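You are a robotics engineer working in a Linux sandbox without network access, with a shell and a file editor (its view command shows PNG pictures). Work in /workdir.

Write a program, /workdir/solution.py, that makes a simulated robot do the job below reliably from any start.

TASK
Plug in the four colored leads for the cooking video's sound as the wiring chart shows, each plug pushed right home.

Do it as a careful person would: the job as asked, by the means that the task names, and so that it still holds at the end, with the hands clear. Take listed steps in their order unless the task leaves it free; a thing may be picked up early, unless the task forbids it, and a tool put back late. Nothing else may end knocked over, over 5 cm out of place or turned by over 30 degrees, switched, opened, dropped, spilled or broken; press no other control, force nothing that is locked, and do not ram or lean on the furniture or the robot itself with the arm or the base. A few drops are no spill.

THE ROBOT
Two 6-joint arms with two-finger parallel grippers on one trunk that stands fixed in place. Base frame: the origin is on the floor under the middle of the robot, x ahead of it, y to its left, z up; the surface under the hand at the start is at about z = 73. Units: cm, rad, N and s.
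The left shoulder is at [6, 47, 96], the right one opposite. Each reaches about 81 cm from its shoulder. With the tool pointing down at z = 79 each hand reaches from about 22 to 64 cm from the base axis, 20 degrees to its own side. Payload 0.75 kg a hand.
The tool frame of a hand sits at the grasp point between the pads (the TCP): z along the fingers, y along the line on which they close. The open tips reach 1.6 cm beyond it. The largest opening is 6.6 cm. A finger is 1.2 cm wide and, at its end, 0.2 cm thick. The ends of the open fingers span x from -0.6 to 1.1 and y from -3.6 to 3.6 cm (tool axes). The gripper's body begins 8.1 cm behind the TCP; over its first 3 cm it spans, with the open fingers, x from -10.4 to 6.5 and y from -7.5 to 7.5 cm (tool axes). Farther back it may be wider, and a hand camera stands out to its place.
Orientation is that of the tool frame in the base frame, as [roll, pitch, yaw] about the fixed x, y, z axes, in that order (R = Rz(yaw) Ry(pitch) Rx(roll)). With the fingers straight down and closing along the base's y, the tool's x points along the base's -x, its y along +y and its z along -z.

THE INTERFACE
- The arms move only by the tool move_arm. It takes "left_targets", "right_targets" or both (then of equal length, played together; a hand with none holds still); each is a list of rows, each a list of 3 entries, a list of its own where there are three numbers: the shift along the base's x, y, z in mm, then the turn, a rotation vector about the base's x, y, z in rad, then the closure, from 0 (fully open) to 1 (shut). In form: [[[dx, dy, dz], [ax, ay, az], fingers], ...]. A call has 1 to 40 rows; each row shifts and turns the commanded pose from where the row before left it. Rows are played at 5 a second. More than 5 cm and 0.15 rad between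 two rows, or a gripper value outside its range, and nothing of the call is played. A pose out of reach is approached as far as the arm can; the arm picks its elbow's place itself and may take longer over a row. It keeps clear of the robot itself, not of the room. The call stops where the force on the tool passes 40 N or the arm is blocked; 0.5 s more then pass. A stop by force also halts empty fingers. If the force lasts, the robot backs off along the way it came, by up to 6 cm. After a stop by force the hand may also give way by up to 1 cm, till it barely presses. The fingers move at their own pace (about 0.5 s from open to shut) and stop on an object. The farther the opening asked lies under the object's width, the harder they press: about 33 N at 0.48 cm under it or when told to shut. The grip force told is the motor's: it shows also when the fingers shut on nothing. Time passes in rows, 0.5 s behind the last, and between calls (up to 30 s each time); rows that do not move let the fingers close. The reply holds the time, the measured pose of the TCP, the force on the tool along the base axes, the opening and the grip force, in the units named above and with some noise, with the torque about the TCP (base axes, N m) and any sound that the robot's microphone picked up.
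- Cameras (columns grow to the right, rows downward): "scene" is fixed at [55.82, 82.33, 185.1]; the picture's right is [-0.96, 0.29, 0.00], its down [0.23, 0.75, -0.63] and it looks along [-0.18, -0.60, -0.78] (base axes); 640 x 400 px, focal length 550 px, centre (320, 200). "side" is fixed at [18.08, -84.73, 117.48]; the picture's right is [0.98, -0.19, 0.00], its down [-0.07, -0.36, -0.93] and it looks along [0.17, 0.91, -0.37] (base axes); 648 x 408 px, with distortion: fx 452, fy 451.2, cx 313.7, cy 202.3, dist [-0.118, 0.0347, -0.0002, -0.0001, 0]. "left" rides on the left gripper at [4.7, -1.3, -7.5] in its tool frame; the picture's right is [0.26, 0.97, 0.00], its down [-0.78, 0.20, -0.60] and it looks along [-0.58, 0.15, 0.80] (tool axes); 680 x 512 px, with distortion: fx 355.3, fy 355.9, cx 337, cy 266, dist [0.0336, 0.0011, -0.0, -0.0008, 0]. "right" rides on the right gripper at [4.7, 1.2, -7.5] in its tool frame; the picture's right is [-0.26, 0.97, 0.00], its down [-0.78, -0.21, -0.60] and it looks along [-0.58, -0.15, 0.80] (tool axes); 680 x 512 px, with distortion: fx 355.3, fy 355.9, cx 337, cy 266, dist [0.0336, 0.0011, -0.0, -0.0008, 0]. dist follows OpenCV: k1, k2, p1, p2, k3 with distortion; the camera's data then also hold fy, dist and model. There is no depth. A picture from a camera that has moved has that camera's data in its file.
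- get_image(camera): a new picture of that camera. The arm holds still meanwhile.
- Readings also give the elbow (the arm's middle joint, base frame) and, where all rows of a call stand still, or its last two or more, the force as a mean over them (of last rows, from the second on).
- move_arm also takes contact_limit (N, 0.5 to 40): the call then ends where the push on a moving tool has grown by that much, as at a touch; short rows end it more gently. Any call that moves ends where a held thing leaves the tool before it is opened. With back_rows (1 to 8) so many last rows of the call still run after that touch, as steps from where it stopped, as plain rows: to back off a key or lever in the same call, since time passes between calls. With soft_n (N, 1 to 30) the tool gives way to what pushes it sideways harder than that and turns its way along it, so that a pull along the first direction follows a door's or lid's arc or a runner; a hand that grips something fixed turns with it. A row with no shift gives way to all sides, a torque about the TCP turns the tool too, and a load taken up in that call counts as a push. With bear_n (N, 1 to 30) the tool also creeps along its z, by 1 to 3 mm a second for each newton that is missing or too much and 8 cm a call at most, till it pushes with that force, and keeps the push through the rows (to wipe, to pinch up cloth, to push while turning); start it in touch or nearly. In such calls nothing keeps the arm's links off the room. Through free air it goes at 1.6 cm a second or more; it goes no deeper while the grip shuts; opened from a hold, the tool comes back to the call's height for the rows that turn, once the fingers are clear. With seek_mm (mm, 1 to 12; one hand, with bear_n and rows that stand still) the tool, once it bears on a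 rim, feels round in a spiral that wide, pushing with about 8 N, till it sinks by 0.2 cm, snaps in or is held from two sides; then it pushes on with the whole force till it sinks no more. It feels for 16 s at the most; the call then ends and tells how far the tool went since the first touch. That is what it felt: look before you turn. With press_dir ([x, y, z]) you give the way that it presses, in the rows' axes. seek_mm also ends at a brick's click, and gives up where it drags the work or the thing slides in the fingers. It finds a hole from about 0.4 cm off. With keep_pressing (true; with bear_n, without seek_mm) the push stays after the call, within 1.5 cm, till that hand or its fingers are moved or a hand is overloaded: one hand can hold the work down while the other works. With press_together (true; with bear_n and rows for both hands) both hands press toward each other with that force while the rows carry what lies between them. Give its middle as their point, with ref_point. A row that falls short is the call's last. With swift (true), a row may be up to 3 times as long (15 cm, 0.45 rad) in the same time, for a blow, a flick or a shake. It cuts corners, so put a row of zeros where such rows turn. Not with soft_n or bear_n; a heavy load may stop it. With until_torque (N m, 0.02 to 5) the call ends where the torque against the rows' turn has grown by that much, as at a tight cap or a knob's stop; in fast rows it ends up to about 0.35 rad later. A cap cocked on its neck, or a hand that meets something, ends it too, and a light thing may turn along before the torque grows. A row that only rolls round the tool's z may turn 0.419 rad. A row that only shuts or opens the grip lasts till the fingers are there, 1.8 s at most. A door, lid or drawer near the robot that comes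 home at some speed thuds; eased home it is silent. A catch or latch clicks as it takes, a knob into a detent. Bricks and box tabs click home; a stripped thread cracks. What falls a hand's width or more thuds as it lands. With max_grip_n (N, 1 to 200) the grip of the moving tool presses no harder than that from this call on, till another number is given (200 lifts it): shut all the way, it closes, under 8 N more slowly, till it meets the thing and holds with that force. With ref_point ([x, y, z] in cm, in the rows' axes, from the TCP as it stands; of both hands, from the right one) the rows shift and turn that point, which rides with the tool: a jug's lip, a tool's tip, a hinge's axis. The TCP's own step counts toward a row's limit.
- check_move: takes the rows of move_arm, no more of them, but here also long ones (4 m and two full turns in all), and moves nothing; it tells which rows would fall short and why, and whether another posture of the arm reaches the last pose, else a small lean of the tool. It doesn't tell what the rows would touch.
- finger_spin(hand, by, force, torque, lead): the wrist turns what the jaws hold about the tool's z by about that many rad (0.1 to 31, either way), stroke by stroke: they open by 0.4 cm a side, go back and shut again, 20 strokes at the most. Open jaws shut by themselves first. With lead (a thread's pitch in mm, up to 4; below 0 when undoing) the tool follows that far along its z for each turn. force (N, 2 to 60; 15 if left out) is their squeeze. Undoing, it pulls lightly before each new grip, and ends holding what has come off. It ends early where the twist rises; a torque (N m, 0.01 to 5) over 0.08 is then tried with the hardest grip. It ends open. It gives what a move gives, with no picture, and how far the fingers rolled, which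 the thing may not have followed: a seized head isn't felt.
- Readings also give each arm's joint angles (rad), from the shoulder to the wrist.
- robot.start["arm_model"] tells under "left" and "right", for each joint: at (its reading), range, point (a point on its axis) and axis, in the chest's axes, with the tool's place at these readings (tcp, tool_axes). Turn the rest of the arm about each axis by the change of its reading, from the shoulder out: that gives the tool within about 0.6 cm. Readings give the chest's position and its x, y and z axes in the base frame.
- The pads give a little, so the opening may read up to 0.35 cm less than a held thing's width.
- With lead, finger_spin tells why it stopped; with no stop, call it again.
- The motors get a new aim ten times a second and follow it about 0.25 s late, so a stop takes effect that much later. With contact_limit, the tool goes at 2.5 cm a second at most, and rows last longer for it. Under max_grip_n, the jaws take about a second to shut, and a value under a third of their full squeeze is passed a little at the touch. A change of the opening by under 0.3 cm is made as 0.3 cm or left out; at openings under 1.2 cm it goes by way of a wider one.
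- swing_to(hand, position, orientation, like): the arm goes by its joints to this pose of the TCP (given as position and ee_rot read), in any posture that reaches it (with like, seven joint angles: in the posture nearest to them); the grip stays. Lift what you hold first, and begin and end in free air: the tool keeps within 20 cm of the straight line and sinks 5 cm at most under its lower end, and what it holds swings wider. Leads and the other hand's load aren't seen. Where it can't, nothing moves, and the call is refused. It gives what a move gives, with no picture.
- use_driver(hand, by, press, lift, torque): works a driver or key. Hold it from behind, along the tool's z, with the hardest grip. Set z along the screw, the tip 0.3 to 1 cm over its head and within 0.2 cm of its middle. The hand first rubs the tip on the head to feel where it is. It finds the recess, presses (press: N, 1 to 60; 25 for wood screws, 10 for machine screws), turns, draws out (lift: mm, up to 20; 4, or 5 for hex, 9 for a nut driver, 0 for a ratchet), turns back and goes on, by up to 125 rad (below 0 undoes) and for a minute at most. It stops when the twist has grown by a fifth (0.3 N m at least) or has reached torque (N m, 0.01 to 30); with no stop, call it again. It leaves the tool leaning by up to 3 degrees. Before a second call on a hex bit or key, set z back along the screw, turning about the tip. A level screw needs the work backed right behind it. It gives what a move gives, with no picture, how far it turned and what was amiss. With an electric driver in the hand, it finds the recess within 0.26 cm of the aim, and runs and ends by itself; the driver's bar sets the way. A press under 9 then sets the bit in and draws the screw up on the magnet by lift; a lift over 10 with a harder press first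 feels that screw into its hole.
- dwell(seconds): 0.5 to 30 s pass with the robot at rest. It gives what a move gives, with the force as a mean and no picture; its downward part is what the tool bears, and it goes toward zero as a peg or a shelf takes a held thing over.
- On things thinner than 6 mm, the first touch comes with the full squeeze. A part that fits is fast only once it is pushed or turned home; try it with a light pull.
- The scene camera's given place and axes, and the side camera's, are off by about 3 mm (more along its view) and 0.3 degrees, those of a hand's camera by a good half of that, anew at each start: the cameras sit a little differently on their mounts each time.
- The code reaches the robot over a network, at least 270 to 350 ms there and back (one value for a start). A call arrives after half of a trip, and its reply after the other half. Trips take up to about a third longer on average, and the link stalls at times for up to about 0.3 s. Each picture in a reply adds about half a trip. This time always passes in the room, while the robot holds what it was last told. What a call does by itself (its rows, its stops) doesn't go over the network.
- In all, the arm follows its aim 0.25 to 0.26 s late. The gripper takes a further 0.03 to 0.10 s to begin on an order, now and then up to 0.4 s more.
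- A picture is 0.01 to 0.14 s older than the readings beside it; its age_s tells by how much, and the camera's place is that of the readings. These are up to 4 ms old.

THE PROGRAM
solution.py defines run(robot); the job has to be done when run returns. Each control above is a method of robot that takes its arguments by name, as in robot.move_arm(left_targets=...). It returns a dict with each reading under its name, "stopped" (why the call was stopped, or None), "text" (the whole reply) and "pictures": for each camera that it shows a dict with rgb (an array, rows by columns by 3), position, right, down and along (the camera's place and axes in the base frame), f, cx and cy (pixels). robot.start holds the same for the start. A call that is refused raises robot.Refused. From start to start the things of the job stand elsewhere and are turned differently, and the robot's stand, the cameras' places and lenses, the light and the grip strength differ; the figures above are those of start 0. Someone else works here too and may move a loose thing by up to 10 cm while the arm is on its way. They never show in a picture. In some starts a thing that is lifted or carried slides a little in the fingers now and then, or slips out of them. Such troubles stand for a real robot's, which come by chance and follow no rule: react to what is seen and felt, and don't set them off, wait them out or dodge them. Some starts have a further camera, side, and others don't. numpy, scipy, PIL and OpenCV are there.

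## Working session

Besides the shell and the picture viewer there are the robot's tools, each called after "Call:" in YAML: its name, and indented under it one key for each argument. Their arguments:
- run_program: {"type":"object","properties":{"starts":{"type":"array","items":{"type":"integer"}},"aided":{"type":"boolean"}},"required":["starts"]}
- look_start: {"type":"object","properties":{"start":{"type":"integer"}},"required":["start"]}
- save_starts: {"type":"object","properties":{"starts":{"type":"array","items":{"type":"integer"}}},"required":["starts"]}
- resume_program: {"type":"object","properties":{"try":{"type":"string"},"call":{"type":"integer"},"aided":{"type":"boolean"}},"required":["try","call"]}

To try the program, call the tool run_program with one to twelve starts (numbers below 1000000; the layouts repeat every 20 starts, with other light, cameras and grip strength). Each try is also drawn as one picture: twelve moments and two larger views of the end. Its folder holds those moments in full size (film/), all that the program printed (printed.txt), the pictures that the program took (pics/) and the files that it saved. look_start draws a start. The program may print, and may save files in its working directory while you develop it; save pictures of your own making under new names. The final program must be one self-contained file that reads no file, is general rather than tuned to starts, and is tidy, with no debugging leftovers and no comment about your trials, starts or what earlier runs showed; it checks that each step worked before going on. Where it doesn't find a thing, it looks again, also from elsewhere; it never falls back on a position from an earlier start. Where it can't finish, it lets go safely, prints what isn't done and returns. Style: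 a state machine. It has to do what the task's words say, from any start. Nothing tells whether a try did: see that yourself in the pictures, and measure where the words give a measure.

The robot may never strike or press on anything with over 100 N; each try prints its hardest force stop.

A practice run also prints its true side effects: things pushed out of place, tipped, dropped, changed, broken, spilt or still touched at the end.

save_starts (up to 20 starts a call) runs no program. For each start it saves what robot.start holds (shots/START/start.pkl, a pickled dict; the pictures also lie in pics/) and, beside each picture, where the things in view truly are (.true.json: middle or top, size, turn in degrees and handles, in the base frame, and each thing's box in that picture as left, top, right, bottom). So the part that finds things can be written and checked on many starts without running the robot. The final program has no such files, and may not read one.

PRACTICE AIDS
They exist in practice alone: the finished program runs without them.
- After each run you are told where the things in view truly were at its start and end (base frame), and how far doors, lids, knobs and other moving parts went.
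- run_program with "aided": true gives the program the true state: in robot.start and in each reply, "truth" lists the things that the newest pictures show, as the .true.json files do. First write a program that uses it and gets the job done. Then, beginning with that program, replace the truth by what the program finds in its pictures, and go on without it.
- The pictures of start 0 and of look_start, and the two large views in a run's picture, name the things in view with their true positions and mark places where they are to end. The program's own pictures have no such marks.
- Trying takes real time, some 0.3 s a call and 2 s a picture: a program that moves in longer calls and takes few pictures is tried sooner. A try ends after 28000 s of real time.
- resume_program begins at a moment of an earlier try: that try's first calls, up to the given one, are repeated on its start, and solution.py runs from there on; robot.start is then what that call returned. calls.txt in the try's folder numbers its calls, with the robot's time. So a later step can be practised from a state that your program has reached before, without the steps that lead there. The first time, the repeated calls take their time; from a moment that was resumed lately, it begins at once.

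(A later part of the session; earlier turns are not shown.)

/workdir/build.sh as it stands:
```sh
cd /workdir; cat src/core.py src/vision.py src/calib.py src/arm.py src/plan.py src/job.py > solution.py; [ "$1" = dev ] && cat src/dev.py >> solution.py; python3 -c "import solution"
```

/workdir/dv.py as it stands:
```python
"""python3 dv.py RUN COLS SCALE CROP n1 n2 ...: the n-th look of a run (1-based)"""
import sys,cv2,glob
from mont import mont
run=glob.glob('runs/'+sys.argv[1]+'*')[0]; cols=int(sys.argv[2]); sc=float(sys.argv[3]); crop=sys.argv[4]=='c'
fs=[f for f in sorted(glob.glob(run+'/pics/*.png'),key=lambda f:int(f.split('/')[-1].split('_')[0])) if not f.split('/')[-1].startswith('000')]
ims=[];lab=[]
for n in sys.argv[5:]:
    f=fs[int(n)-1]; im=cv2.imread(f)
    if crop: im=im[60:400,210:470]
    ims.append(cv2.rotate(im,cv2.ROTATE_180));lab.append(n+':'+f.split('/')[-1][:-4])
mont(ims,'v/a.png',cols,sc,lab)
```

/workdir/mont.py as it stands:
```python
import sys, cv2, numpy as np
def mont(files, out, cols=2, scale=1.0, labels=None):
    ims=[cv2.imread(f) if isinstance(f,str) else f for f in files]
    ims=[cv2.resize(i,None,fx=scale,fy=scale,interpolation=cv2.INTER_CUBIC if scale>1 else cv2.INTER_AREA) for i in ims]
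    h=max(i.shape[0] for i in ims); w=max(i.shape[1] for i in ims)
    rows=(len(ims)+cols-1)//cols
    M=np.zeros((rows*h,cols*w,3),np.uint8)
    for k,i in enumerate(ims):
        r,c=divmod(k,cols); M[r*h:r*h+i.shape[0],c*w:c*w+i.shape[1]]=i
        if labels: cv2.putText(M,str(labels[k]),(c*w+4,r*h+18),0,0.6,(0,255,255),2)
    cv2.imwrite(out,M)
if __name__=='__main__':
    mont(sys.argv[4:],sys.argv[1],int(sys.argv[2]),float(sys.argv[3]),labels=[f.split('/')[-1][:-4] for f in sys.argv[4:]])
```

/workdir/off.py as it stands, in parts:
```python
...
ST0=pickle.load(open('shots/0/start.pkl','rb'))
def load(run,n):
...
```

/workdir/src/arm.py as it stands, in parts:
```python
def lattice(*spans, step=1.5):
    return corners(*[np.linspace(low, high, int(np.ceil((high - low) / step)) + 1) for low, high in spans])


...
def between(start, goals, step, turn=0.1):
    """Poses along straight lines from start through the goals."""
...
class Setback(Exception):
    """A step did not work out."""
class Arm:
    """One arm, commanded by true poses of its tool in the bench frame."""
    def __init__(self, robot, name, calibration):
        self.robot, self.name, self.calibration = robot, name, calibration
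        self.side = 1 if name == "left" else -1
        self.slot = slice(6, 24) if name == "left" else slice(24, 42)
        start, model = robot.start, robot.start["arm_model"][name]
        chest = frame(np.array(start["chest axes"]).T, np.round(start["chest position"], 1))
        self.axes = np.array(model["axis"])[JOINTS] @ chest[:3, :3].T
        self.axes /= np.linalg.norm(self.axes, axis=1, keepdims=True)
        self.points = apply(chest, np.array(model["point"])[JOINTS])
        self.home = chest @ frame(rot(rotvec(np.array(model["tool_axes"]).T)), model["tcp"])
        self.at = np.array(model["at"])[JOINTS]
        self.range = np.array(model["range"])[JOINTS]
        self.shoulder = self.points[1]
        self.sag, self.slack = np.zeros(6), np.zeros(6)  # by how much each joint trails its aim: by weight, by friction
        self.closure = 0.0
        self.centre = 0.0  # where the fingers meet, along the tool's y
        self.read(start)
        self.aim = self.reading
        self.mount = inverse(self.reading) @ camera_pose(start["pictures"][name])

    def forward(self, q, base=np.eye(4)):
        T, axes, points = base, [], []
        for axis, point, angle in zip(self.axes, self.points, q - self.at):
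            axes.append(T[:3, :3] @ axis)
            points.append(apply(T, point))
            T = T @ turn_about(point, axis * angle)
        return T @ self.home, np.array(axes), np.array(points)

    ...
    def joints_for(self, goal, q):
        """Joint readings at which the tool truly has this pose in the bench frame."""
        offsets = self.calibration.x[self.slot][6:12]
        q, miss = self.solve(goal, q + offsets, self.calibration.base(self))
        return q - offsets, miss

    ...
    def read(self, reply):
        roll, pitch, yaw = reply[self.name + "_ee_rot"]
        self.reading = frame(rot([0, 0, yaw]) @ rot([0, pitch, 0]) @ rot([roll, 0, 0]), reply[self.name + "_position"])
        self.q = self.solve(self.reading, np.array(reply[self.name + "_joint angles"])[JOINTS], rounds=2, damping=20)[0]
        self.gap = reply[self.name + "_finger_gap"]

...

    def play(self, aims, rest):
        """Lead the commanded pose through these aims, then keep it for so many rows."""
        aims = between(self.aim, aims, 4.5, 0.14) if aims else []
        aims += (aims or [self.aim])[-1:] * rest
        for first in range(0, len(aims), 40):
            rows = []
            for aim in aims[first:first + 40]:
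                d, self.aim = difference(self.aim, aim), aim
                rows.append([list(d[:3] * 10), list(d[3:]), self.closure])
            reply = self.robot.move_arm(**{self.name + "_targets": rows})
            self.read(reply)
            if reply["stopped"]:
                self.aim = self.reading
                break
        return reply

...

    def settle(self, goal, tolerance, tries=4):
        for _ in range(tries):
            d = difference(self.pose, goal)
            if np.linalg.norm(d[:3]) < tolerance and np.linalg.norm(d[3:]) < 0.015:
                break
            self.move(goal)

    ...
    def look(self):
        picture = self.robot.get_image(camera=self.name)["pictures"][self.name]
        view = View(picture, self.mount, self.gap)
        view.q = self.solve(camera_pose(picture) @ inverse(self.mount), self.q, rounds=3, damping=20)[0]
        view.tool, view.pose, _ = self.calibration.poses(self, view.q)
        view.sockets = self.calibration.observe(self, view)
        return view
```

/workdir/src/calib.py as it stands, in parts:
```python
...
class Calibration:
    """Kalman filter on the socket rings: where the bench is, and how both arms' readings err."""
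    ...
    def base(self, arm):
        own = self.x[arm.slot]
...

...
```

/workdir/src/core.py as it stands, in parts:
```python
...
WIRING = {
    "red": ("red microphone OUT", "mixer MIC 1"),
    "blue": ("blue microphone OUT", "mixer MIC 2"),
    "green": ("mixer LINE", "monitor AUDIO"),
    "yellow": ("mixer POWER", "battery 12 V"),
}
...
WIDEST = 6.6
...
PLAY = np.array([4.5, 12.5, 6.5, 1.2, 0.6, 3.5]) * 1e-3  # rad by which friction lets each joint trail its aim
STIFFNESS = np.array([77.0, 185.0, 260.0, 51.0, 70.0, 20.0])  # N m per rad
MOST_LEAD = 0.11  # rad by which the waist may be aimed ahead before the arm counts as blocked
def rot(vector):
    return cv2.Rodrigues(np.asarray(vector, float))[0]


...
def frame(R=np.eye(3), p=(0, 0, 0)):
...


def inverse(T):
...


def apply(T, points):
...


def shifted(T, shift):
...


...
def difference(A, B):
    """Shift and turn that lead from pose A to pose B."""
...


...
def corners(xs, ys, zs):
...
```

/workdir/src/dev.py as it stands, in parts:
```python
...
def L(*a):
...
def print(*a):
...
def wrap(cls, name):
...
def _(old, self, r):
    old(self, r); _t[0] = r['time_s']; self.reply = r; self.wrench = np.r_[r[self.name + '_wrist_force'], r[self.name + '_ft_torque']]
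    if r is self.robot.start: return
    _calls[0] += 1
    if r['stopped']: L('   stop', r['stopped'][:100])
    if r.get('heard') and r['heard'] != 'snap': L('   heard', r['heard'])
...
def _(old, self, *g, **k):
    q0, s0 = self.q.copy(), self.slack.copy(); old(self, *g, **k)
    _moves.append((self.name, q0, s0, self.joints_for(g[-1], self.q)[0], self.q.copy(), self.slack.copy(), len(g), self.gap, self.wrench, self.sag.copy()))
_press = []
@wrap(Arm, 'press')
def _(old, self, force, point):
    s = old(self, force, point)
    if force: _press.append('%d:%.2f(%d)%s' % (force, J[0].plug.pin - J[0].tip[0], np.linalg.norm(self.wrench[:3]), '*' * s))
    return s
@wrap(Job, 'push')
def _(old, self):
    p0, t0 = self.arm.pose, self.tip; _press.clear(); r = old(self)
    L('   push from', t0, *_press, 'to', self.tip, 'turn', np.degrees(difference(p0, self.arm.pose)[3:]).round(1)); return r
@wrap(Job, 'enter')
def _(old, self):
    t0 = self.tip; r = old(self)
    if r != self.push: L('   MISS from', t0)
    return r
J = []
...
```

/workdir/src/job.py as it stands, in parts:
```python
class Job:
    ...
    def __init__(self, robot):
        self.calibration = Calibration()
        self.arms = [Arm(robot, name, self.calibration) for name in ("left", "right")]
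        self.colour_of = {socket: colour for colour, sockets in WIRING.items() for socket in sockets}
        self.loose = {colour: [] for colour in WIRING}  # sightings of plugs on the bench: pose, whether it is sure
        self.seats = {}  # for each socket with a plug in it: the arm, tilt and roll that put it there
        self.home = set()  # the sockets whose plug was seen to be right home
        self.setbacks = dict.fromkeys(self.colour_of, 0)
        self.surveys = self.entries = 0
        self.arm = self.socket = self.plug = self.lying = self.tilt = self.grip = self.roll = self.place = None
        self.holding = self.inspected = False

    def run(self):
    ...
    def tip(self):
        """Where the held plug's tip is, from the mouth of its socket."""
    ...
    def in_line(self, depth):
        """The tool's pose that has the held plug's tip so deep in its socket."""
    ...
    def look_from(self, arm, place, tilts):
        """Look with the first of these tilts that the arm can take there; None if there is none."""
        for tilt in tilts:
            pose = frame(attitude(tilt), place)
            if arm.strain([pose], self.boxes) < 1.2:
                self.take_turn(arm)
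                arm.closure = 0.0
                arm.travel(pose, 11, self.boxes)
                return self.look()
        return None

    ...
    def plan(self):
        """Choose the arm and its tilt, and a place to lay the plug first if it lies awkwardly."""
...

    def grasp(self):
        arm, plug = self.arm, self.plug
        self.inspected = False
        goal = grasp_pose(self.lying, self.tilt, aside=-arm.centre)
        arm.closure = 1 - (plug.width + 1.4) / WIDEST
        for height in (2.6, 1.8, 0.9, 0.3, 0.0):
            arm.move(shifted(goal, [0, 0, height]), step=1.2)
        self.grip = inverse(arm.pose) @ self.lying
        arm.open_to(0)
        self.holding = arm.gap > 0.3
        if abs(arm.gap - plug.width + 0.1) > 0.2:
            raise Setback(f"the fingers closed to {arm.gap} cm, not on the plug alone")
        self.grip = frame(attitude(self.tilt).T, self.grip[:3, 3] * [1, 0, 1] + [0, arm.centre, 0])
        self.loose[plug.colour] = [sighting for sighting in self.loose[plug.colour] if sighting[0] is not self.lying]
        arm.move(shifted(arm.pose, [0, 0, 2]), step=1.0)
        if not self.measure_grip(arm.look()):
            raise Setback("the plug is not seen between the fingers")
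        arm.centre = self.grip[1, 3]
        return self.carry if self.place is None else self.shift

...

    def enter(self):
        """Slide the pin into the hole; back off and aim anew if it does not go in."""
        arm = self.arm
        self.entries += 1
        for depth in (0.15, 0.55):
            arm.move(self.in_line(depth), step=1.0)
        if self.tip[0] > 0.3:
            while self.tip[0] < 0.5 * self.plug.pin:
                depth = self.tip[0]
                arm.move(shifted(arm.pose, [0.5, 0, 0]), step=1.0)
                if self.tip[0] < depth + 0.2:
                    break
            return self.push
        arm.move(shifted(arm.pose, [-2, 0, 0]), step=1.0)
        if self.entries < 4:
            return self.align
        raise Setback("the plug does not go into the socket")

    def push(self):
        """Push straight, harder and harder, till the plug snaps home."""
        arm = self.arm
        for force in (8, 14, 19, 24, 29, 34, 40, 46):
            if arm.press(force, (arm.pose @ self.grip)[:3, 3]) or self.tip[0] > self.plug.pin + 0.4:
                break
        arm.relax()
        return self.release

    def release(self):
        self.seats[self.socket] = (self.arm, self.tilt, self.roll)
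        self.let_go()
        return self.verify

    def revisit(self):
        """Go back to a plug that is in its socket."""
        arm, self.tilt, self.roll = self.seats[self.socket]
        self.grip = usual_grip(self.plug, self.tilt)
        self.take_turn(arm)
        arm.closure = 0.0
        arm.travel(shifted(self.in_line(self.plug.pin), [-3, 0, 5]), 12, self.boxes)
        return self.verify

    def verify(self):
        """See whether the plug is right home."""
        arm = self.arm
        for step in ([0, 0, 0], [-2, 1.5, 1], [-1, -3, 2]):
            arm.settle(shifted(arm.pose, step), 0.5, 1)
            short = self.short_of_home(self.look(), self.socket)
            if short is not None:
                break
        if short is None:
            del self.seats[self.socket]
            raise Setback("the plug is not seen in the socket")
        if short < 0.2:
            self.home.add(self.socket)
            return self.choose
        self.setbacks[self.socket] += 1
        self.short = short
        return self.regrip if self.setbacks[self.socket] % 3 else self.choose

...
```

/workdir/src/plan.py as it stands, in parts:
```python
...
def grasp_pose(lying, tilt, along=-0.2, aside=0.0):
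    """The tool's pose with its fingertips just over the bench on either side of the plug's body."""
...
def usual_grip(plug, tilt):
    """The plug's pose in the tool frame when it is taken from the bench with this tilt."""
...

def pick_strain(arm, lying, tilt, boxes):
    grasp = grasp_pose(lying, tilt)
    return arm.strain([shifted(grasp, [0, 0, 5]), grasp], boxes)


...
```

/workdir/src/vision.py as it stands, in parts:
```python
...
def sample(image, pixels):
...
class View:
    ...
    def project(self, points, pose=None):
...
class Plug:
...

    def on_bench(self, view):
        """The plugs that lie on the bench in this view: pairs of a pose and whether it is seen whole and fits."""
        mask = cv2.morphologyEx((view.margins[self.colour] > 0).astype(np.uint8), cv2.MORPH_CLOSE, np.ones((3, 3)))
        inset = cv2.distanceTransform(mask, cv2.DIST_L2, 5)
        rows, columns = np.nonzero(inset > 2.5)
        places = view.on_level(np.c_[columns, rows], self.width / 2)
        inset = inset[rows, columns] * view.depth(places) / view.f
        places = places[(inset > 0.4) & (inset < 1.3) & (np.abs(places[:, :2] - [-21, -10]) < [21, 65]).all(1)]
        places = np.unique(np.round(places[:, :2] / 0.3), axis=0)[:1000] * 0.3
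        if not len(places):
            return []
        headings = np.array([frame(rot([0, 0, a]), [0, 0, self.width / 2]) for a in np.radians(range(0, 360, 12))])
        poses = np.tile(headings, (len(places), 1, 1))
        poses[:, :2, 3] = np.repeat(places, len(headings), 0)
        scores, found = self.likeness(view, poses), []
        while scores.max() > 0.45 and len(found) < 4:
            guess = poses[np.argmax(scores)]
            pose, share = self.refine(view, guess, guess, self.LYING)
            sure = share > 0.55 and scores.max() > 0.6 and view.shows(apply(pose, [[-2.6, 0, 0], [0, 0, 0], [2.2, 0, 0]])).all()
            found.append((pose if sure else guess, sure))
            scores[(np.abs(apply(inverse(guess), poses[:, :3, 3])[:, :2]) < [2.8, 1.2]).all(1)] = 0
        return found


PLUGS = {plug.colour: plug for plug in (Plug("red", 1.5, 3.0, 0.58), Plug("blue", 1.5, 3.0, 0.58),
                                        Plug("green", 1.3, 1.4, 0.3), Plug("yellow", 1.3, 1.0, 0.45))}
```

```bash
cd /workdir && sed -n '/blue microphone OUT left/,/regrip blue/p' runs/015_start6/log.txt | cut -c1-150; cat > a5.py <<'E'
from off import *
import sys
class R: start=ST0
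C=Calibration(); arms={n:Arm(R,n,C) for n in('left','right')}
M=pickle.load(open(glob.glob('runs/'+sys.argv[1]+'*')[0]+'/moves.pkl','rb'))
for i,m in enumerate(M):
    if m[0]==sys.argv[2] and int(sys.argv[3])<=i<int(sys.argv[4]):
        a=arms[m[0]]; T=a.forward(m[4])[0]; d=difference(a.forward(m[3])[0],T)
        print(i,T[:3,3].round(1),'err',d[:3],np.degrees(d[3:]).round(1),'sag',(m[9]*1e3).round(),'dir',np.round(m[5]/PLAY,1),'q',m[4].round(1))
E
python3 a5.py 015_start0 right 0 118; sed -n 176,181p runs/015_start0/calls.txt
```

```text
[22 c121 t198] blue microphone OUT left tilt 41 at [-15.7   1.1   0.7] 15 
[24 c131 t213]    grip True [0.17 0.1  1.73] pitch 0.3 share 0.75 ring True gap 1.44
[24 c132 t218]   align roll 0
[25 c134 t219]    grip True [0.19 0.03 1.63] pitch -0.7 share 0.81 ring False gap 1.44
[26 c137 t223]    grip True [0.2  0.02 1.6 ] pitch -0.6 share 0.80 ring False gap 1.44
[27 c140 t228]    grip True [0.2  0.04 1.6 ] pitch -0.7 share 0.83 ring False gap 1.41
[28 c142 t231]    grip True [0.2  0.03 1.59] pitch -0.6 share 0.80 ring False gap 1.41
[28 c156 t254]    stop stopped in row 4 (left hand): the force on the tool passed its limit at 40 N (the readings are from 
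[28 c157 t256]    stop stopped in row 8 (left hand): the force on the tool passed its limit at 40 N (the readings are from 
[28 c158 t258]    stop stopped in row 7 (left hand): the force on the tool passed its limit at 40 N (the readings are from 
[28 c159 t260]    push from [ 0.43 -0.12 -0.29] 8:2.56(25) 14:1.52(12) 19:1.28(28) 24:1.02(31) 29:0.54(32) 34:0.33(1) 40:-0.26(2) 46:-0.54(2) to [ 3.5
[29 c163 t265]    short blue microphone OUT 0.28 share 0.51
[29 c163 t265] !! regrip blue microphone OUT
0 [ 28.  -35.8 100.7] err [0.02 0.18 0.71] [ 0.8 -0.2 -0. ] sag [  2.   8.  18. -11. -16.   4.] dir [-1. -1.  1.  1. -1. -1.] q [ 0.5 -0.4  2.2 -0.   1.3  0.5]
8 [ 32.7 -20.4  96.2] err [-0.5  -0.32 -0.8 ] [-0.9  0.3  1.2] sag [ -4.  10. -12.  -4.  -1.  10.] dir [ 1.  1. -1. -1. -1.  1.] q [ 1.  -0.   2.  -0.5  0.9  1.2]
9 [ 35.7 -30.5  94.2] err [ 0.22 -0.08  0.09] [ 0.4  0.3 -0.7] sag [  6.   6.  -4. -13.  -6.  11.] dir [-1.  1. -1.  1.  1. -1.] q [ 0.6  0.   2.  -0.1  1.1  0.6]
10 [ 35.6 -10.4  93.2] err [-0.12  0.02 -0.47] [-0.3 -0.3  0.3] sag [  1.   3. -16.  -6.   8.   7.] dir [ 1.  1. -1. -1.  1.  1.] q [ 0.9  0.4  1.4 -0.1  1.3  1. ]
11 [37.1 -1.9 85.7] err [-0.21 -0.07 -0.23] [-0.4 -0.4  0.2] sag [ -6.   3. -27.   8.  12.  -5.] dir [ 1.  1. -1. -1. -1.  1.] q [ 1.1  0.7  1.3 -0.6  1.   1.4]
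12 [ 38.6 -13.3  84.5] err [0.35 0.16 0.5 ] [ 0.4 -0.4 -0.3] sag [ -2.   7. -15.   6.   6.  -2.] dir [-1. -1.  1. -1. -1.  1.] q [ 1.   0.4  1.9 -0.8  0.7  1.6]
13 [ 39.3 -25.9  85.2] err [0.02 0.02 0.35] [ 0.5 -0.  -0.1] sag [  1.  18. -15.  -8.   4.  10.] dir [-1. -1.  1.  1. -1. -1.] q [ 0.7  0.2  2.1 -0.5  0.6  1. ]
14 [ 28.9 -36.7 100.6] err [0.11 0.02 0.67] [ 0.2 -0.4 -0.5] sag [  2.  23.   4.  -8. -14.   5.] dir [-1. -1. -1.  1.  1. -1.] q [ 0.5 -0.4  2.1 -0.1  1.3  0.6]
109 [40.  -6.9 79.6] err [-0.5  -0.41 -1.76] [-1.6  0.4  1.5] sag [ -5.   1. -24.  11.  11.  -1.] dir [ 1. -1.  1.  1.  1.  1.] q [ 1.1  0.8  1.4 -0.7  1.1  1.7]
110 [44.2 -6.  78.8] err [-0.13 -0.58 -0.52] [-0.5  0.2 -0.5] sag [ -2.   2. -47.  15.  17. -15.] dir [-1.  1.  1. -1. -1.  1.] q [ 1.   0.9  1.1 -0.7  1.1  1.7]
111 [45.2 -5.4 78.2] err [0.07 0.37 0.29] [ 0.3 -0.4  0.3] sag [ -5.   2. -38.  19.  17. -14.] dir [-1.  1. -1. -1. -1. -1.] q [ 1.   1.   1.1 -0.7  1.1  1.7]
112 [45.1 -5.8 77.2] err [-0.02 -0.01  0.14] [0.3 0.  0. ] sag [ -4.   8. -44.  17.  22. -14.] dir [-1.  1.  1. -1. -1.  1.] q [ 1.   1.   1.1 -0.7  1.1  1.7]
113 [45.  -5.9 76.1] err [-0.12 -0.08 -0.08] [-0.2 -0.2 -0.4] sag [ -7.   7. -47.  21.  17. -25.] dir [ 1.  1. -1. -1. -1.  1.] q [ 1.   1.   1.1 -0.7  1.1  1.8]
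114 [45.1 -5.8 75.5] err [-0.06  0.04 -0.07] [-0.1 -0.  -0.1] sag [ -8.   4. -43.  21.  14. -27.] dir [-1.   1.  -1.   0.8 -1.  -1. ] q [ 1.   1.   1.1 -0.7  1.1  1.8]
115 [45.3 -5.8 75.3] err [0.11 0.02 0.04] [ 0.2 -0.1  0.1] sag [ -7.   5. -44.  23.  19. -27.] dir [-1.  1.  1. -1. -1.  1.] q [ 1.   1.   1.1 -0.7  1.1  1.8]
116 [45.3 -5.8 77.3] err [ 0.02  0.03 -0.03] [-0.1  0.4  0.3] sag [ -7.   4. -40.  17.  19. -14.] dir [-0.7 -1.   1.   1.   1.  -1. ] q [ 1.   1.   1.1 -0.7  1.1  1.7]
117 [47.2 -0.1 78.5] err [ 0.29 -0.23  0.06] [ 0.3  0.2 -0.4] sag [  1.   6. -41.   8.  22.  -9.] dir [-1.  1.  1. -1. -1.  1.] q [ 1.   0.9  1.1 -0.5  0.7  1.3]
176 272.8 s get_image
177 279.2 s move_arm
178 283.3 s move_arm
179 285.0 s move_arm
180 286.2 s move_arm
181 288.3 s move_arm
```

```bash
cd /workdir && cat > a6.py <<'E'
from off import *
import sys
class R: start=ST0
C=Calibration(); arms={n:Arm(R,n,C) for n in('left','right')}
def data(run,hand):
    M=[m for m in pickle.load(open(glob.glob('runs/'+run+'*')[0]+'/moves.pkl','rb')) if m[0]==hand]
    a=arms[hand]; rows=[]
    for m in M:
        T,ax,pt=a.forward(m[4])
        if T[0,3]>46 and T[2,3]<80: continue
        lev=lambda P: np.cross(ax,P-pt)[:,2]/100
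        rows.append((m[4],m[9]+m[5],m[5]/PLAY,lev(T[:3,3]),lev(pt[4]),lev(pt[2]),lev(T[:3,3]-4*T[:3,0]-10*T[:3,2]),np.abs(m[4]-m[1]).max()*np.ones(6),m[4]-m[1]))
    return [np.array(x) for x in zip(*rows)]
for run in sys.argv[1:]:
  for hand in ('left','right'):
    q,lead,dr,lt,lw,le,lc,big,dq=data(run,hand)
    print(run,hand,len(q))
    for j in range(6):
        out=[]
        for name,F in (('q',[q[:,j]]),('grav',[lc[:,j]]),('both',[q[:,j],lc[:,j]]),('all',[q[:,j],lc[:,j],lw[:,j],lt[:,j],le[:,j]])):
            X=np.c_[np.ones(len(q)),dr[:,j],np.array(F).T]; c=np.linalg.lstsq(X,lead[:,j]*1e3,rcond=1e-4)[0]
            out.append('%s %s %.1f'%(name,c.round() if name!='all' else '',np.std(lead[:,j]*1e3-X@c)))
        print('  ',j,'sd %.0f'%np.std(lead[:,j]*1e3),*out,sep=' | ')
E
python3 a6.py 015_start0 015_start6
```

```text
015_start0 left 78
   | 0 | sd 5 | q [ 9.  4. -5.] 3.7 | grav [5. 3. 0.] 4.0 | both [ 9.  4. -5.  0.] 3.7 | all  3.7
   | 1 | sd 14 | q [ 15.  13. -13.] 5.3 | grav [34. 12. 56.] 4.2 | both [39. 12.  7. 75.] 4.1 | all  4.0
   | 2 | sd 12 | q [-58.   8.  19.] 8.2 | grav [-22.   7.   2.] 10.6 | both [-127.    6.   33. -160.] 5.7 | all  5.2
   | 3 | sd 22 | q [-4. -1. -0.] 21.8 | grav [  -7.   -0. -130.] 21.5 | both [  -9.   -1.    4. -251.] 21.3 | all  21.3
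   | 4 | sd 12 | q [ 7. -2. -3.] 12.0 | grav [  6.  -2. -19.] 12.0 | both [  8.  -2.  -4. -25.] 11.9 | all  6.6
   | 5 | sd 22 | q [7. 3. 0.] 21.7 | grav [ 10.   2. 939.] 20.1 | both [  30.    5.  -19. 3039.] 16.1 | all  14.4
015_start0 right 55
   | 0 | sd 7 | q [  5.   5. -11.] 5.8 | grav [-4.  4.  0.] 6.1 | both [  5.   5. -11.   0.] 5.8 | all  5.8
   | 1 | sd 13 | q [ 12.  13. -12.] 4.6 | grav [26. 12. 43.] 4.3 | both [23. 13. -4. 32.] 4.2 | all  3.7
   | 2 | sd 16 | q [-70.   8.  27.] 9.4 | grav [-25.   7.  -7.] 14.1 | both [-108.    6.   36.  -98.] 7.3 | all  5.7
   | 3 | sd 12 | q [-10.  -0. -32.] 8.8 | grav [ -10.   -2. -379.] 10.1 | both [ -18.    0.  -28. -219.] 8.3 | all  7.4
   | 4 | sd 12 | q [ 24.   2. -21.] 11.7 | grav [   6.   -1. -153.] 11.0 | both [  25.   -0.  -20. -152.] 10.3 | all  7.7
   | 5 | sd 12 | q [ 16.   3. -16.] 8.0 | grav [ -10.    2. 1436.] 11.4 | both [ 14.   4. -15. 998.] 7.3 | all  6.9
015_start6 left 78
   | 0 | sd 8 | q [2. 6. 0.] 5.1 | grav [3. 6. 0.] 5.1 | both [2. 6. 0. 0.] 5.1 | all  5.1
   | 1 | sd 17 | q [ 12.  15. -23.] 7.2 | grav [45. 14. 98.] 5.7 | both [ 48.  14.   4. 110.] 5.7 | all  5.4
   | 2 | sd 12 | q [-10.   8.   1.] 8.8 | grav [-29.   7. -82.] 7.9 | both [ -73.    7.   14. -148.] 7.0 | all  6.9
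   | 3 | sd 23 | q [ 3.  2. -5.] 21.6 | grav [  -7.    2. -383.] 20.9 | both [  -6.    2.   -1. -330.] 20.9 | all  20.8
   | 4 | sd 7 | q [  9.   2. -10.] 6.5 | grav [ 3.  2. 16.] 6.9 | both [  9.   2. -10.   9.] 6.5 | all  5.3
   | 5 | sd 25 | q [ 3.  7. -2.] 23.6 | grav [  6.   7. 958.] 22.5 | both [  43.    7.  -21. 3701.] 15.9 | all  15.9
015_start6 right 47
   | 0 | sd 7 | q [ 4.  4. -0.] 5.6 | grav [3. 4. 0.] 5.6 | both [ 4.  4. -0.  0.] 5.6 | all  5.6
   | 1 | sd 11 | q [ 10.  12. -16.] 5.0 | grav [29. 11. 58.] 4.6 | both [24. 12. -6. 41.] 4.5 | all  4.3
   | 2 | sd 10 | q [-54.   6.  18.] 7.8 | grav [-26.   4. -24.] 9.1 | both [-93.   5.  27. -83.] 6.5 | all  6.2
   | 3 | sd 28 | q [-27.   2. -49.] 14.3 | grav [  -45.     2. -1508.] 17.3 | both [ -41.    2.  -35. -755.] 11.6 | all  6.7
   | 4 | sd 11 | q [ 25.   2. -23.] 9.3 | grav [   8.    0. -120.] 8.9 | both [  24.    2.  -24. -124.] 6.8 | all  6.2
   | 5 | sd 27 | q [ 42.   4. -32.] 11.7 | grav [   5.   -3. -667.] 26.9 | both [  48.    5.  -34. 2005.] 10.7 | all  10.7
```

```bash
cd /workdir && cat > a7.py <<'E'
from off import *
import sys
class R: start=ST0
C=Calibration(); arms={n:Arm(R,n,C) for n in('left','right')}
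M=pickle.load(open(glob.glob('runs/'+sys.argv[1]+'*')[0]+'/moves.pkl','rb'))
last=None
for i,m in enumerate(M):
    if m[0]==sys.argv[2]:
        a=arms[m[0]]; T=a.forward(m[4])[0]; d=difference(T,a.forward(m[4]+m[9])[0])
        if np.abs(m[4]-m[1]).max()>0.2: print(i,T[:3,3].round(),'r %.0f'%np.linalg.norm(T[:2,3]-a.shoulder[:2]),'sag',d[:3].round(1),np.degrees(d[3:]).round(1),(m[9]*1e3).round(),'q',m[4].round(1),'F',m[8][:3].round())
E
python3 a7.py 015_start6 right; python3 - <<'E'
import sys; sys.path.insert(0,'/workdir')
import os; os.chdir('/workdir')
from off import *
for k in (0,6):
    st=pickle.load(open(f'shots/{k}/start.pkl','rb'))
    class R: start=st
    for n in ('left','right'):
        a=Arm(R,n,Calibration()); print(difference(a.forward(a.q)[0],a.reading), a.q-a.at)
E
```

```text
0 [ 28. -36. 100.] r 24 sag [ 0.2  0.1 -0.5] [-0.7  0.2  0. ] [  8.  19.   2.  -9. -12.  10.] q [ 0.5 -0.4  2.2 -0.   1.3  0.5] F [4. 4. 2.]
8 [ 33. -25.  96.] r 35 sag [0.1 0.1 0.1] [ 0.2 -0.4 -0.1] [ 2.  0. -3. -7. -2.  8.] q [ 0.9 -0.1  2.2 -0.5  0.9  1.1] F [-2. -5. -0.]
9 [ 34. -35.  94.] r 31 sag [0.3 0.  0.2] [-0.6 -0.7 -0. ] [  7.   1.  -9. -17.   1.  15.] q [ 0.4 -0.1  2.1  0.   1.1  0.4] F [-5. -1. -1.]
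10 [ 34. -15.  94.] r 43 sag [0.2 0.3 0.5] [ 0.4 -0.5 -0.1] [  1.  -1. -17.  -2.   7.   4.] q [ 0.9  0.3  1.6 -0.   1.2  0.9] F [-4. -6. -1.]
11 [36. -7. 86.] r 50 sag [0.3 0.5 0.5] [ 0.7 -0.3 -0.5] [ -1.   3. -23.   4.   8.   2.] q [ 1.1  0.5  1.6 -0.5  0.9  1.4] F [-3. -6.  1.]
12 [ 38. -19.  84.] r 42 sag [ 0.3  0.4 -0. ] [ 0.1  0.1 -0.1] [ -0.  11. -19.  11.   5. -10.] q [ 0.9  0.3  2.1 -0.8  0.6  1.6] F [ 5.  5. -3.]
13 [ 39. -31.  85.] r 36 sag [ 0.4  0.4 -0.2] [-0.6 -0.1 -0.4] [ 12.  23. -23. -27.  10.  38.] q [ 0.5  0.1  2.3 -0.3  0.5  0.8] F [ 4.  4. -2.]
14 [ 29. -35. 100.] r 25 sag [ 0.1  0.1 -0.2] [-0.8  0.3 -0. ] [  8.  14.  -5. -10.   2.  10.] q [ 0.5 -0.4  2.2  0.   1.3  0.5] F [ 0.  0. -4.]
120 [38. -6. 77.] r 52 sag [0.5 0.9 1. ] [ 0.1 -1.  -0.3] [  8.  -1. -40. -21.  32.  24.] q [ 0.9  0.6  1.7 -0.2  0.5  0.6] F [-0. -2.  3.]
127 [47. -5. 79.] r 58 sag [0.4 0.5 0.9] [ 0.3 -0.3 -0.4] [  2.   1. -35.   4.  28.   1.] q [ 0.8  0.8  1.4 -0.2  0.6  1.1] F [1. 0. 3.]
149 [ 45. -11.  79.] r 53 sag [0.3 0.3 0.8] [-0.1 -1.1 -0.3] [  8. -10. -11. -39.   9.  42.] q [ 0.8  0.6  1.7 -0.   0.5  0.2] F [0. 1. 3.]
156 [ 47. -20.  79.] r 49 sag [0.6 0.4 0.5] [ 0.1 -0.3 -0.2] [ -0.   5. -30.   7.  19.  -7.] q [ 0.7  0.6  1.8 -0.4  0.5  1.1] F [1. 1. 3.]
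168 [ 42. -26.  79.] r 42 sag [0.4 0.3 0.2] [-0.1  0.  -0.6] [  1.   7. -25.  40.  13. -35.] q [ 0.7  0.4  2.1 -1.3  0.5  2.1] F [0. 0. 2.]
175 [ 46. -11.  77.] r 54 sag [0.3 0.5 0.8] [ 0.3 -0.1 -0.6] [  3.  -4. -28.  25.  25. -20.] q [ 0.9  0.7  1.6 -0.8  0.6  1.5] F [-3. -5.  3.]
215 [ 41. -35.  79.] r 37 sag [ 0.5  0.2 -0. ] [-0.2 -0.1 -0.7] [  3.  13. -22.  40.   9. -31.] q [ 0.5  0.3  2.4 -1.7  0.4  2.4] F [-0.  1.  2.]
216 [ 41. -33.  78.] r 38 sag [ 0.3  0.4 -0. ] [ 0.9  0.3 -0.7] [ -4.   6. -21.  30.  -1. -20.] q [ 0.7  0.5  2.1 -0.9  0.7  2.2] F [-4. -3.  3.]
223 [ 47. -34.  78.] r 43 sag [0.4 0.  0.1] [-0.5 -0.4 -1. ] [  4.   9. -18.  19.  20.  -8.] q [ 0.5  0.5  2.2 -1.4  0.4  1.8] F [-2. -0.  4.]
233 [ 48. -35.  84.] r 44 sag [-0.  0.  0.] [-0.5 -0.1 -0.7] [ 7.  3. -4. -5. 19. 15.] q [ 0.5  0.3  2.1 -1.1  0.5  1.4] F [ 6.  2. -4.]
234 [ 28. -35. 100.] r 25 sag [ 0.   0.1 -0.4] [-0.9  0.4  0.2] [ 10.  14.   1. -11.  -2.   8.] q [ 0.5 -0.4  2.2  0.   1.3  0.5] F [-0.  0. -4.]
240 [47. -7. 83.] r 57 sag [0.5 0.5 0.8] [ 0.4 -0.5  0. ] [ -1.   3. -33.   2.  18.  -6.] q [ 0.8  0.7  1.4 -0.2  0.7  1. ] F [-2. -3.  2.]
241 [ 48. -20.  84.] r 50 sag [0.2 0.2 0.4] [-0.3 -0.2 -0.4] [  3.   0. -17.  -7.  20.  10.] q [ 0.6  0.5  1.7 -0.3  0.6  0.9] F [1. 1. 2.]
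242 [ 47. -12.  83.] r 54 sag [0.6 0.7 0.9] [ 0.7 -0.5 -0.4] [  1.   4. -41.  17.  20. -15.] q [ 0.9  0.6  1.6 -0.7  0.7  1.4] F [-3. -3.  2.]
243 [ 48. -35.  85.] r 44 sag [0.1 0.1 0.1] [-0.3 -0.1 -0.8] [  8.   5. -12.   6.  20.   7.] q [ 0.5  0.3  2.1 -1.1  0.5  1.4] F [2. 2. 2.]
244 [ 28. -35. 101.] r 25 sag [ 0.2  0.1 -0.4] [-0.8  0.7  0.6] [ 5. 21. -5. -6.  0. -5.] q [ 0.5 -0.4  2.2  0.   1.3  0.5] F [-1.  0. -4.]
[-0.  0. -0. -0. -0.  0.] [ 0. -0.  0.  0. -0.  0.]
[ 0.  0.  0. -0.  0.  0.] [ 0.  0. -0. -0.  0. -0.]
[ 0.  0. -0. -0.  0. -0.] [ 0. -0. -0. -0. -0. -0.]
[ 0.  0.  0. -0.  0. -0.] [ 0.  0. -0. -0.  0. -0.]
```

```bash
cd /workdir && python3 dv.py 015_start6 3 0.7 f 23 24 25 28 29 30
```

```text
(no output)
```

View /workdir/v/a.png

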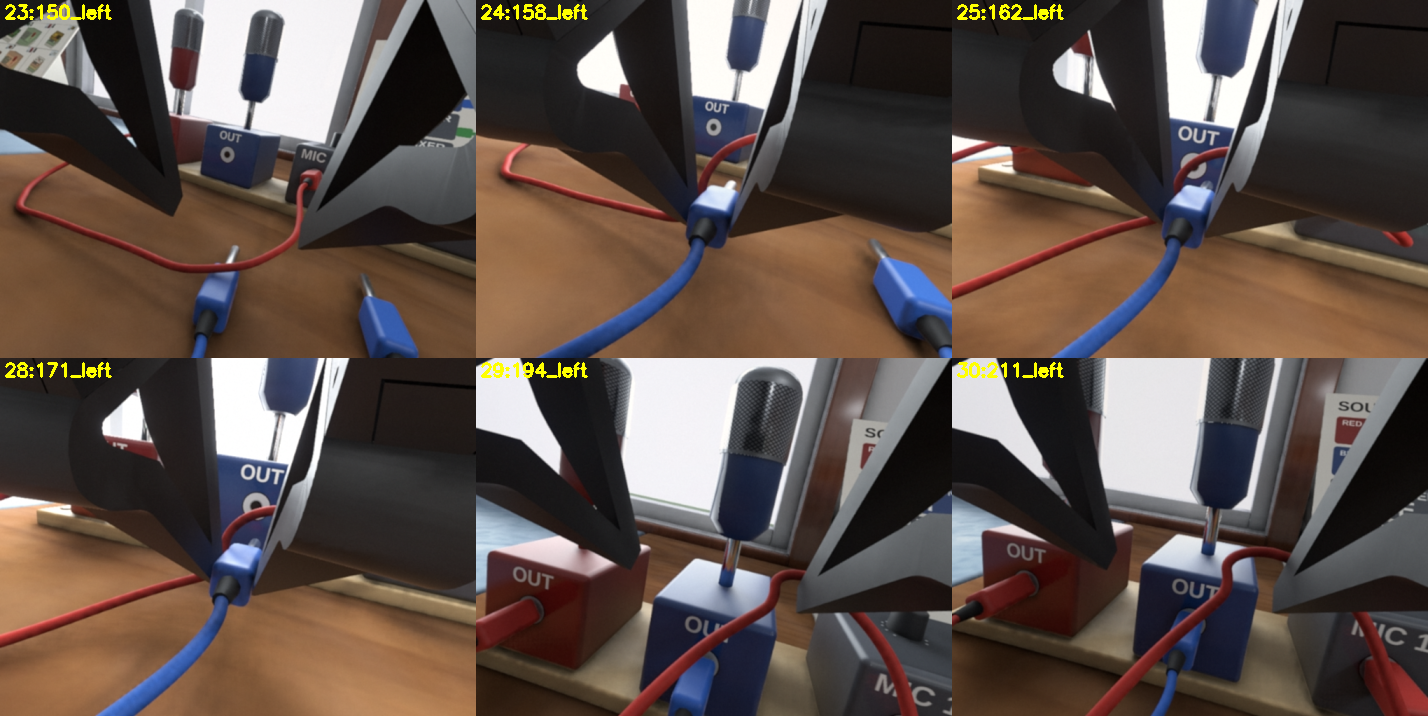

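```bash
cd /workdir && ls runs/015_start6/film | tail -5; python3 - <<'E'
import cv2,glob,numpy as np
ims=[]
for r in ('011_start4','015_start6'):
    fs=sorted(glob.glob(f'runs/{r}/film/*'))
    print(fs[-3:])
    ims+= [cv2.imread(f) for f in fs[-2:]]
print([i.shape for i in ims])
from mont import mont
mont(ims,'v/a.png',2,1.0,['']*4)
E
```

```text
07_239s.png
08_299s.png
09_416s.png
10_514s.png
11_628s.png
['runs/011_start4/film/09_387s.png', 'runs/011_start4/film/10_483s.png', 'runs/011_start4/film/11_582s.png']
['runs/015_start6/film/09_416s.png', 'runs/015_start6/film/10_514s.png', 'runs/015_start6/film/11_628s.png']
[(400, 640, 3), (400, 640, 3), (400, 640, 3), (400, 640, 3)]
```

View /workdir/v/a.png

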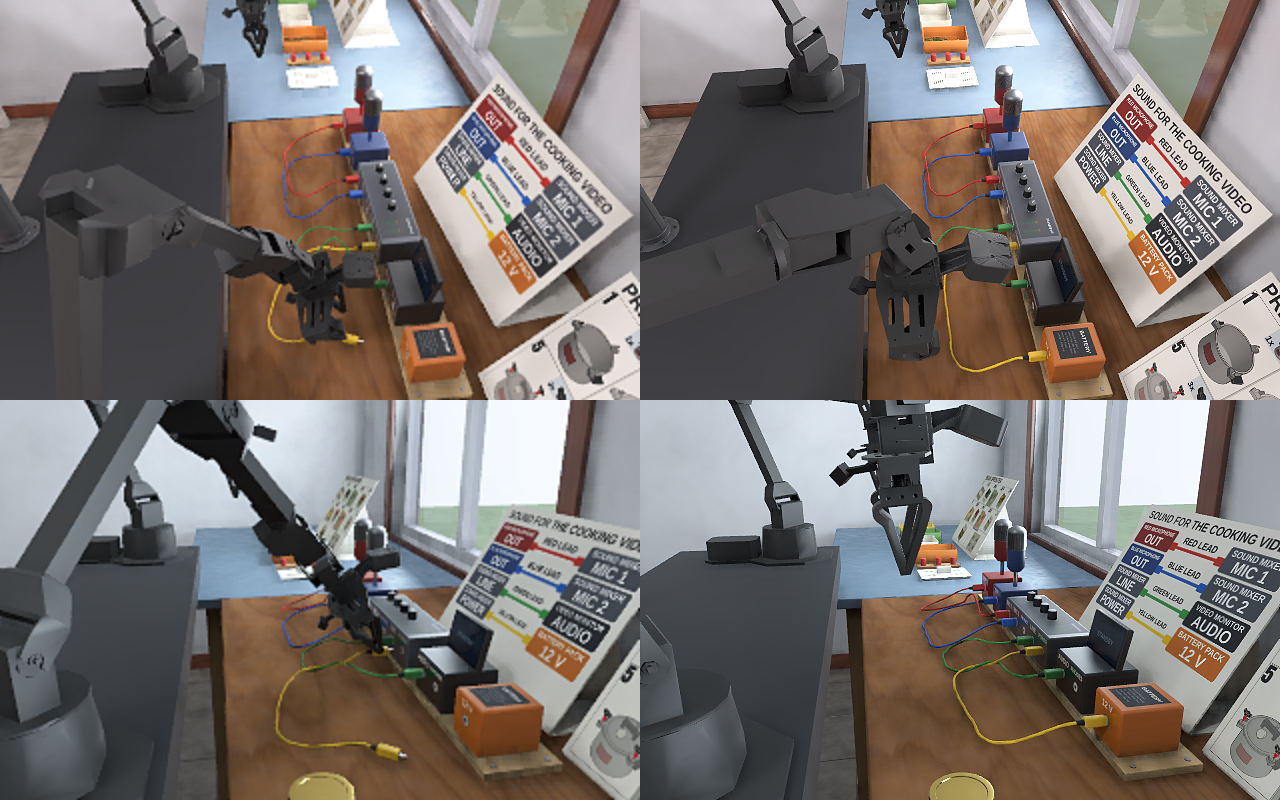

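```bash
cd /workdir && cat > ed.py <<'E'
def sub(f,a,b):
    s=open(f).read(); assert s.count(a)==1,(f,a,s.count(a)); open(f,'w').write(s.replace(a,b))
def cut(f,a,b,new):
    s=open(f).read(); assert s.count(a)==1,(f,a,s.count(a)); i=s.index(a); j=s.index(b,i); open(f,'w').write(s[:i]+new+s[j:])
E
python3 - <<'E'
from ed import *
sub('src/arm.py','''        self.sag, self.slack = np.zeros(6), np.zeros(6)  # by how much each joint trails its aim: by weight, by friction
''','''        self.slack = np.zeros(6)  # by how much friction holds each joint behind its aim
        self.bias = np.zeros(6)  # the shift and turn by which the tool was last off its aim beyond that
''')
cut('src/arm.py','    def play(self','    def settle','''    def aim_for(self, q):
        """The pose to command for these joint aims: the arm sags the more, the farther it reaches."""
        T = self.forward(q)[0]
        outward = T[:2, 3] - self.shoulder[:2]
        reach = np.linalg.norm(outward)
        sag = np.r_[outward * 0.02 * (1 - 20 / reach), 0.042 * (reach - 35)]
        return frame(rot(self.bias[3:]) @ T[:3, :3], T[:3, 3] + sag + self.bias[:3])

    def play(self, aims, rest, **options):
        """Lead the commanded pose through these aims, then keep it for so many rows."""
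        aims = between(self.aim, aims, 4.5, 0.14)
        aims += (aims or [self.aim])[-1:] * rest
        for first in range(0, len(aims), 40):
            rows = []
            for aim in aims[first:first + 40]:
                d, self.aim = difference(self.aim, aim).round(12), aim
                rows.append([list(d[:3] * 10), list(d[3:]), self.closure])
            reply = self.robot.move_arm(**{self.name + "_targets": rows}, **options)
            self.read(reply)
            self.snapped |= "snap" in str(reply.get("heard"))
            if reply["stopped"]:
                self.aim = self.reading
                break
        return reply["stopped"]

    def move(self, *goals, step=3.0):
        """Straight through the given poses; each joint is aimed ahead by its friction play."""
        path = [self.q]
        for pose in between(self.pose, goals, step):
            path.append(self.joints_for(pose, path[-1])[0])
        slack, aims = self.slack, []
        for before, after in zip(path, path[1:]):
            slack = np.where(np.abs(after - before) > 4e-4, PLAY * np.sign(after - before), slack)
            aims.append(self.aim_for(after + slack))
        stopped = self.play(aims, 1)
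        if stopped or np.linalg.norm(difference(self.pose, goals[-1])[:3]) > 2:
            raise Setback(stopped or "the arm did not get to its goal")
        self.slack = np.where(np.abs(self.q - path[0]) > 0.002, slack, np.clip(path[-1] + slack - self.q, -PLAY, PLAY))
        self.bias = self.bias + difference(self.aim_for(self.q + self.slack), self.aim)

    def seek(self, radius):
        """Feel for a hole ahead, and end with a touch so that the commanded pose is known again."""
        ahead = self.calibration.base(self)[0, :3]
        stopped = self.play([], 5, bear_n=9, seek_mm=radius, press_dir=list(ahead))
        for _ in range(3):
            stopped = stopped or self.play([shifted(self.aim, 1.5 * ahead)], 0, contact_limit=1.5)

    def press(self, q, force, point):
        """Aim the soft joints past q so that they push along x at the point with this force (N)."""
        _, axes, points = self.forward(self.q + self.calibration.x[self.slot][6:12], self.calibration.base(self))
        give = np.cross(axes, point - points) / 100 / STIFFNESS[:, None]
        excess = give[0, 0] * force - np.clip(give[0, 0] * force, -MOST_LEAD, MOST_LEAD)
        aim = self.aim_for(q + self.slack + give @ [force, -excess / give[0, 1], 0])
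        return self.play(between(self.aim, [aim], 1.5, 0.05), 3)

    def relax(self):
        self.press(self.q, 0, self.pose[:3, 3])

''')
sub('src/arm.py','''        self.centre = 0.0''','''        self.snapped = False
        self.centre = 0.0''')
cut('src/job.py','    def enter(self)','    def release','''    def enter(self):
        """Feel for the hole; back off and aim anew if the pin does not go in."""
        arm = self.arm
        self.entries += 1
        arm.snapped = False
        arm.seek(3 + 2 * self.entries)
        if self.tip[0] > 0.3:
            return self.push
        arm.move(shifted(arm.pose, [-2, 0, 0]), step=1.0)
        if self.entries < 4:
            return self.align
        raise Setback("the plug does not go into the socket")

    def push(self):
        """Push harder and harder, keeping the plug in line with the socket, till it snaps home."""
        arm, trim = self.arm, np.zeros(6)
        for force in range(6, 50, 4):
            straight = arm.joints_for(self.in_line(self.tip[0]), arm.q)[0]
            stopped = arm.press(straight + trim, force, (arm.pose @ self.grip)[:3, 3])
            if (arm.snapped and force > 6) or self.tip[0] > self.plug.pin + 0.5:
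                break
            if not stopped:
                trim += 0.7 * (arm.joints_for(self.in_line(self.tip[0]), arm.q)[0] - arm.q)
        arm.relax()
        return self.release

''')
sub('src/job.py','''        self.seats[self.socket] = (self.arm, self.tilt, self.roll)
''','''        self.allowance = 0.2 if self.arm.snapped or self.socket in self.seats else -np.inf
        self.seats[self.socket] = (self.arm, self.tilt, self.roll)
''')
sub('src/job.py','''        self.grip = usual_grip(self.plug, self.tilt)
''','''        self.grip, self.allowance = usual_grip(self.plug, self.tilt), 0.2
''')
sub('src/job.py','if short < 0.2:','if short < self.allowance:')
sub('src/job.py','''        self.inspected = False
        self.grip = shifted(''','''        self.inspected = arm.snapped = False
        self.grip = shifted(''')
sub('src/job.py','''            self.look()
            moves = [''','''            self.view = self.look()
            moves = [''')
cut('src/job.py','    def grasp(self)','        self.grip = inverse(arm.pose) @ self.lying','''    def grasp(self):
        """Come down where no lead is in the way, take the plug, and draw it out from under any that lies across it."""
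        arm, plug = self.arm, self.plug
        self.inspected = False
        behind, covered = way_in(self.view, plug, self.lying)
        arm.closure = 1 - (plug.width + 1.4) / WIDEST
        steps = [(behind, height) for height in (2.6, 1.8, 0.9, 0.3)] + [(k, 0.15) for k in np.arange(behind - 1, 0, -1)] + [(0, 0)]
        for back, height in steps:
            arm.move(shifted(grasp_pose(self.lying, self.tilt, -0.2 - back, -arm.centre), [0, 0, height]), step=1.2)
''')
sub('src/job.py','''        arm.move(shifted(arm.pose, [0, 0, 2]), step=1.0)
''','''        pull = -self.lying[:3, 0] * [1, 1, 0] * (plug.pin + 3.5) * covered
        arm.move(shifted(arm.pose, [0, 0, 0.3]), shifted(arm.pose, pull + [0, 0, 0.3]), shifted(arm.pose, pull + [0, 0, 2]), step=1.0)
''')
sub('src/plan.py','''def pick_strain''','''def way_in(view, plug, lying):
    """How far behind the grip the fingers can come down clear of leads, and whether one lies across the plug."""
    leads, side = plug.leads_around(view, lying), plug.width / 2 + 0.8

    def crowding(xs, ys, zs):
        return np.mean(sample(leads, view.project(apply(lying, lattice(xs, ys, zs, step=0.25)))))

    heights = (0.3 - plug.width / 2, plug.width / 2)
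    costs = {back: 0.01 * back + sum(crowding((-1.0 - back, 0.5 - back), (y, y), heights) for y in (side, -side)) for back in range(4)}
    return min(costs, key=costs.get), crowding((-0.5, plug.tip[0] + 0.3), (-side, side), (0.4, 0.9)) > 0.03


def pick_strain''')
sub('src/vision.py','''    def on_bench(self''','''    def leads_around(self, view, pose):
        """Where the picture shows any lead or plug but this one."""
        own = (view.margins[self.colour] > 0).astype(np.uint8)
        for part in (self.box + np.sign(self.box) * 0.35, corners((-5.0, -1.5), (-0.6, 0.6), (-0.7, 0.4))):
            cv2.fillConvexPoly(own, cv2.convexHull(view.project(apply(pose, part)).astype(np.int32)), 0)
        others = np.any([view.margins[colour] > 0 for colour in WIRING if colour != self.colour], 0)
        return cv2.morphologyEx(own | others, cv2.MORPH_OPEN, np.ones((5, 5))).astype(np.float32)

    def on_bench(self''')
sub('src/dev.py','self.wrench, self.sag.copy()','self.wrench, self.bias.copy()')
cut('src/dev.py',"@wrap(Arm, 'press')","@wrap(Job, 'push')",'''@wrap(Arm, 'press')
def _(old, self, q, force, point):
    s = old(self, q, force, point)
    if force: _press.append('%d:%.2f(%d,%.1f)%s' % (force, J[0].plug.pin - J[0].tip[0], np.linalg.norm(self.wrench[:3]), np.degrees(np.linalg.norm(difference(self.pose, J[0].in_line(0))[3:])), '*' * self.snapped))
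    return s
_way_in = way_in
def way_in(*a):
    r = _way_in(*a)
    if any(r): L('   way in', r)
    return r
@wrap(Arm, 'seek')
def _(old, self, r):
    t0, c = J[0].tip, _calls[0]; old(self, r); L('   seek from', t0, 'to', J[0].tip, 'calls', _calls[0] - c)
''')
sub('src/dev.py',"if r['stopped']: L(","if r['stopped'] and 'sank' not in r['stopped']: L(")
sub('src/dev.py',"""L('   push from', t0, *_press, 'to', self.tip, 'turn', np.degrees(difference(p0, self.arm.pose)[3:]).round(1))""","L('   push', *_press, 'to', self.tip)")
E
sh build.sh dev; cat > t7.py <<'E'
from off import *
ims=[]
for run in sys.argv[1:]:
    import re
    lines=open(glob.glob('runs/'+run+'*')[0]+'/log.txt').read().splitlines()
    for k,l in enumerate(lines):
        m=re.match(r'\[(\d+) .*?\] (.*) (left|right) tilt',l)
        if not m or ' tilt ' in lines[k+1]: continue
        g=re.match(r'\[(\d+) .*grip',lines[k+1]) or re.match(r'\[(\d+) .*grip',lines[k+2])
        if not g: continue
        n=int(g.group(1))-1; v=load(run,n); col=[c for c,s in WIRING.items() if m.group(2) in s][0]; P=PLUGS[col]
        f=[p for p,s in P.on_bench(v) if s]; p=min(f,key=lambda p:np.linalg.norm(p[:2,3]-v.tool[:2,3]))
        w=way_in(v,P,p); im=v.rgb[...,::-1].copy(); im[P.leads_around(v,p)>0]//=2
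        c=v.project(p[:3,3]).astype(int); im=np.pad(im,((150,150),(150,150),(0,0)))[c[1]+30:c[1]+260,c[0]+50:c[0]+250]
        ims.append((cv2.rotate(im,cv2.ROTATE_180),f'{n} {w[0]} {int(w[1])}'))
mont([i for i,_ in ims],'v/a.png',8,0.9,[l for _,l in ims])
E
python3 t7.py 015_start0 015_start6 011_start4
```

```text
Traceback (most recent call last):
  File "/workdir/t7.py", line 12, in <module>
    f=[p for p,s in P.on_bench(v) if s]; p=min(f,key=lambda p:np.linalg.norm(p[:2,3]-v.tool[:2,3]))
                                           ~~~^^^^^^^^^^^^^^^^^^^^^^^^^^^^^^^^^^^^^^^^^^^^^^^^^^^^^
ValueError: min() iterable argument is empty
```

```bash
cd /workdir && sed -i 's/    f=\[p for p,s in P.on_bench(v) if s\]; p=min/    f=[p for p,s in P.on_bench(v) if s]\n        if not f: print("none",run,n,l); continue\n        p=min/' t7.py && python3 t7.py 015_start0 015_start6 011_start4
```

```text
none 011_start4 21 [20 c88 t172] blue microphone OUT left tilt 41 at [-10.1   1.2   0.7] 17 
```

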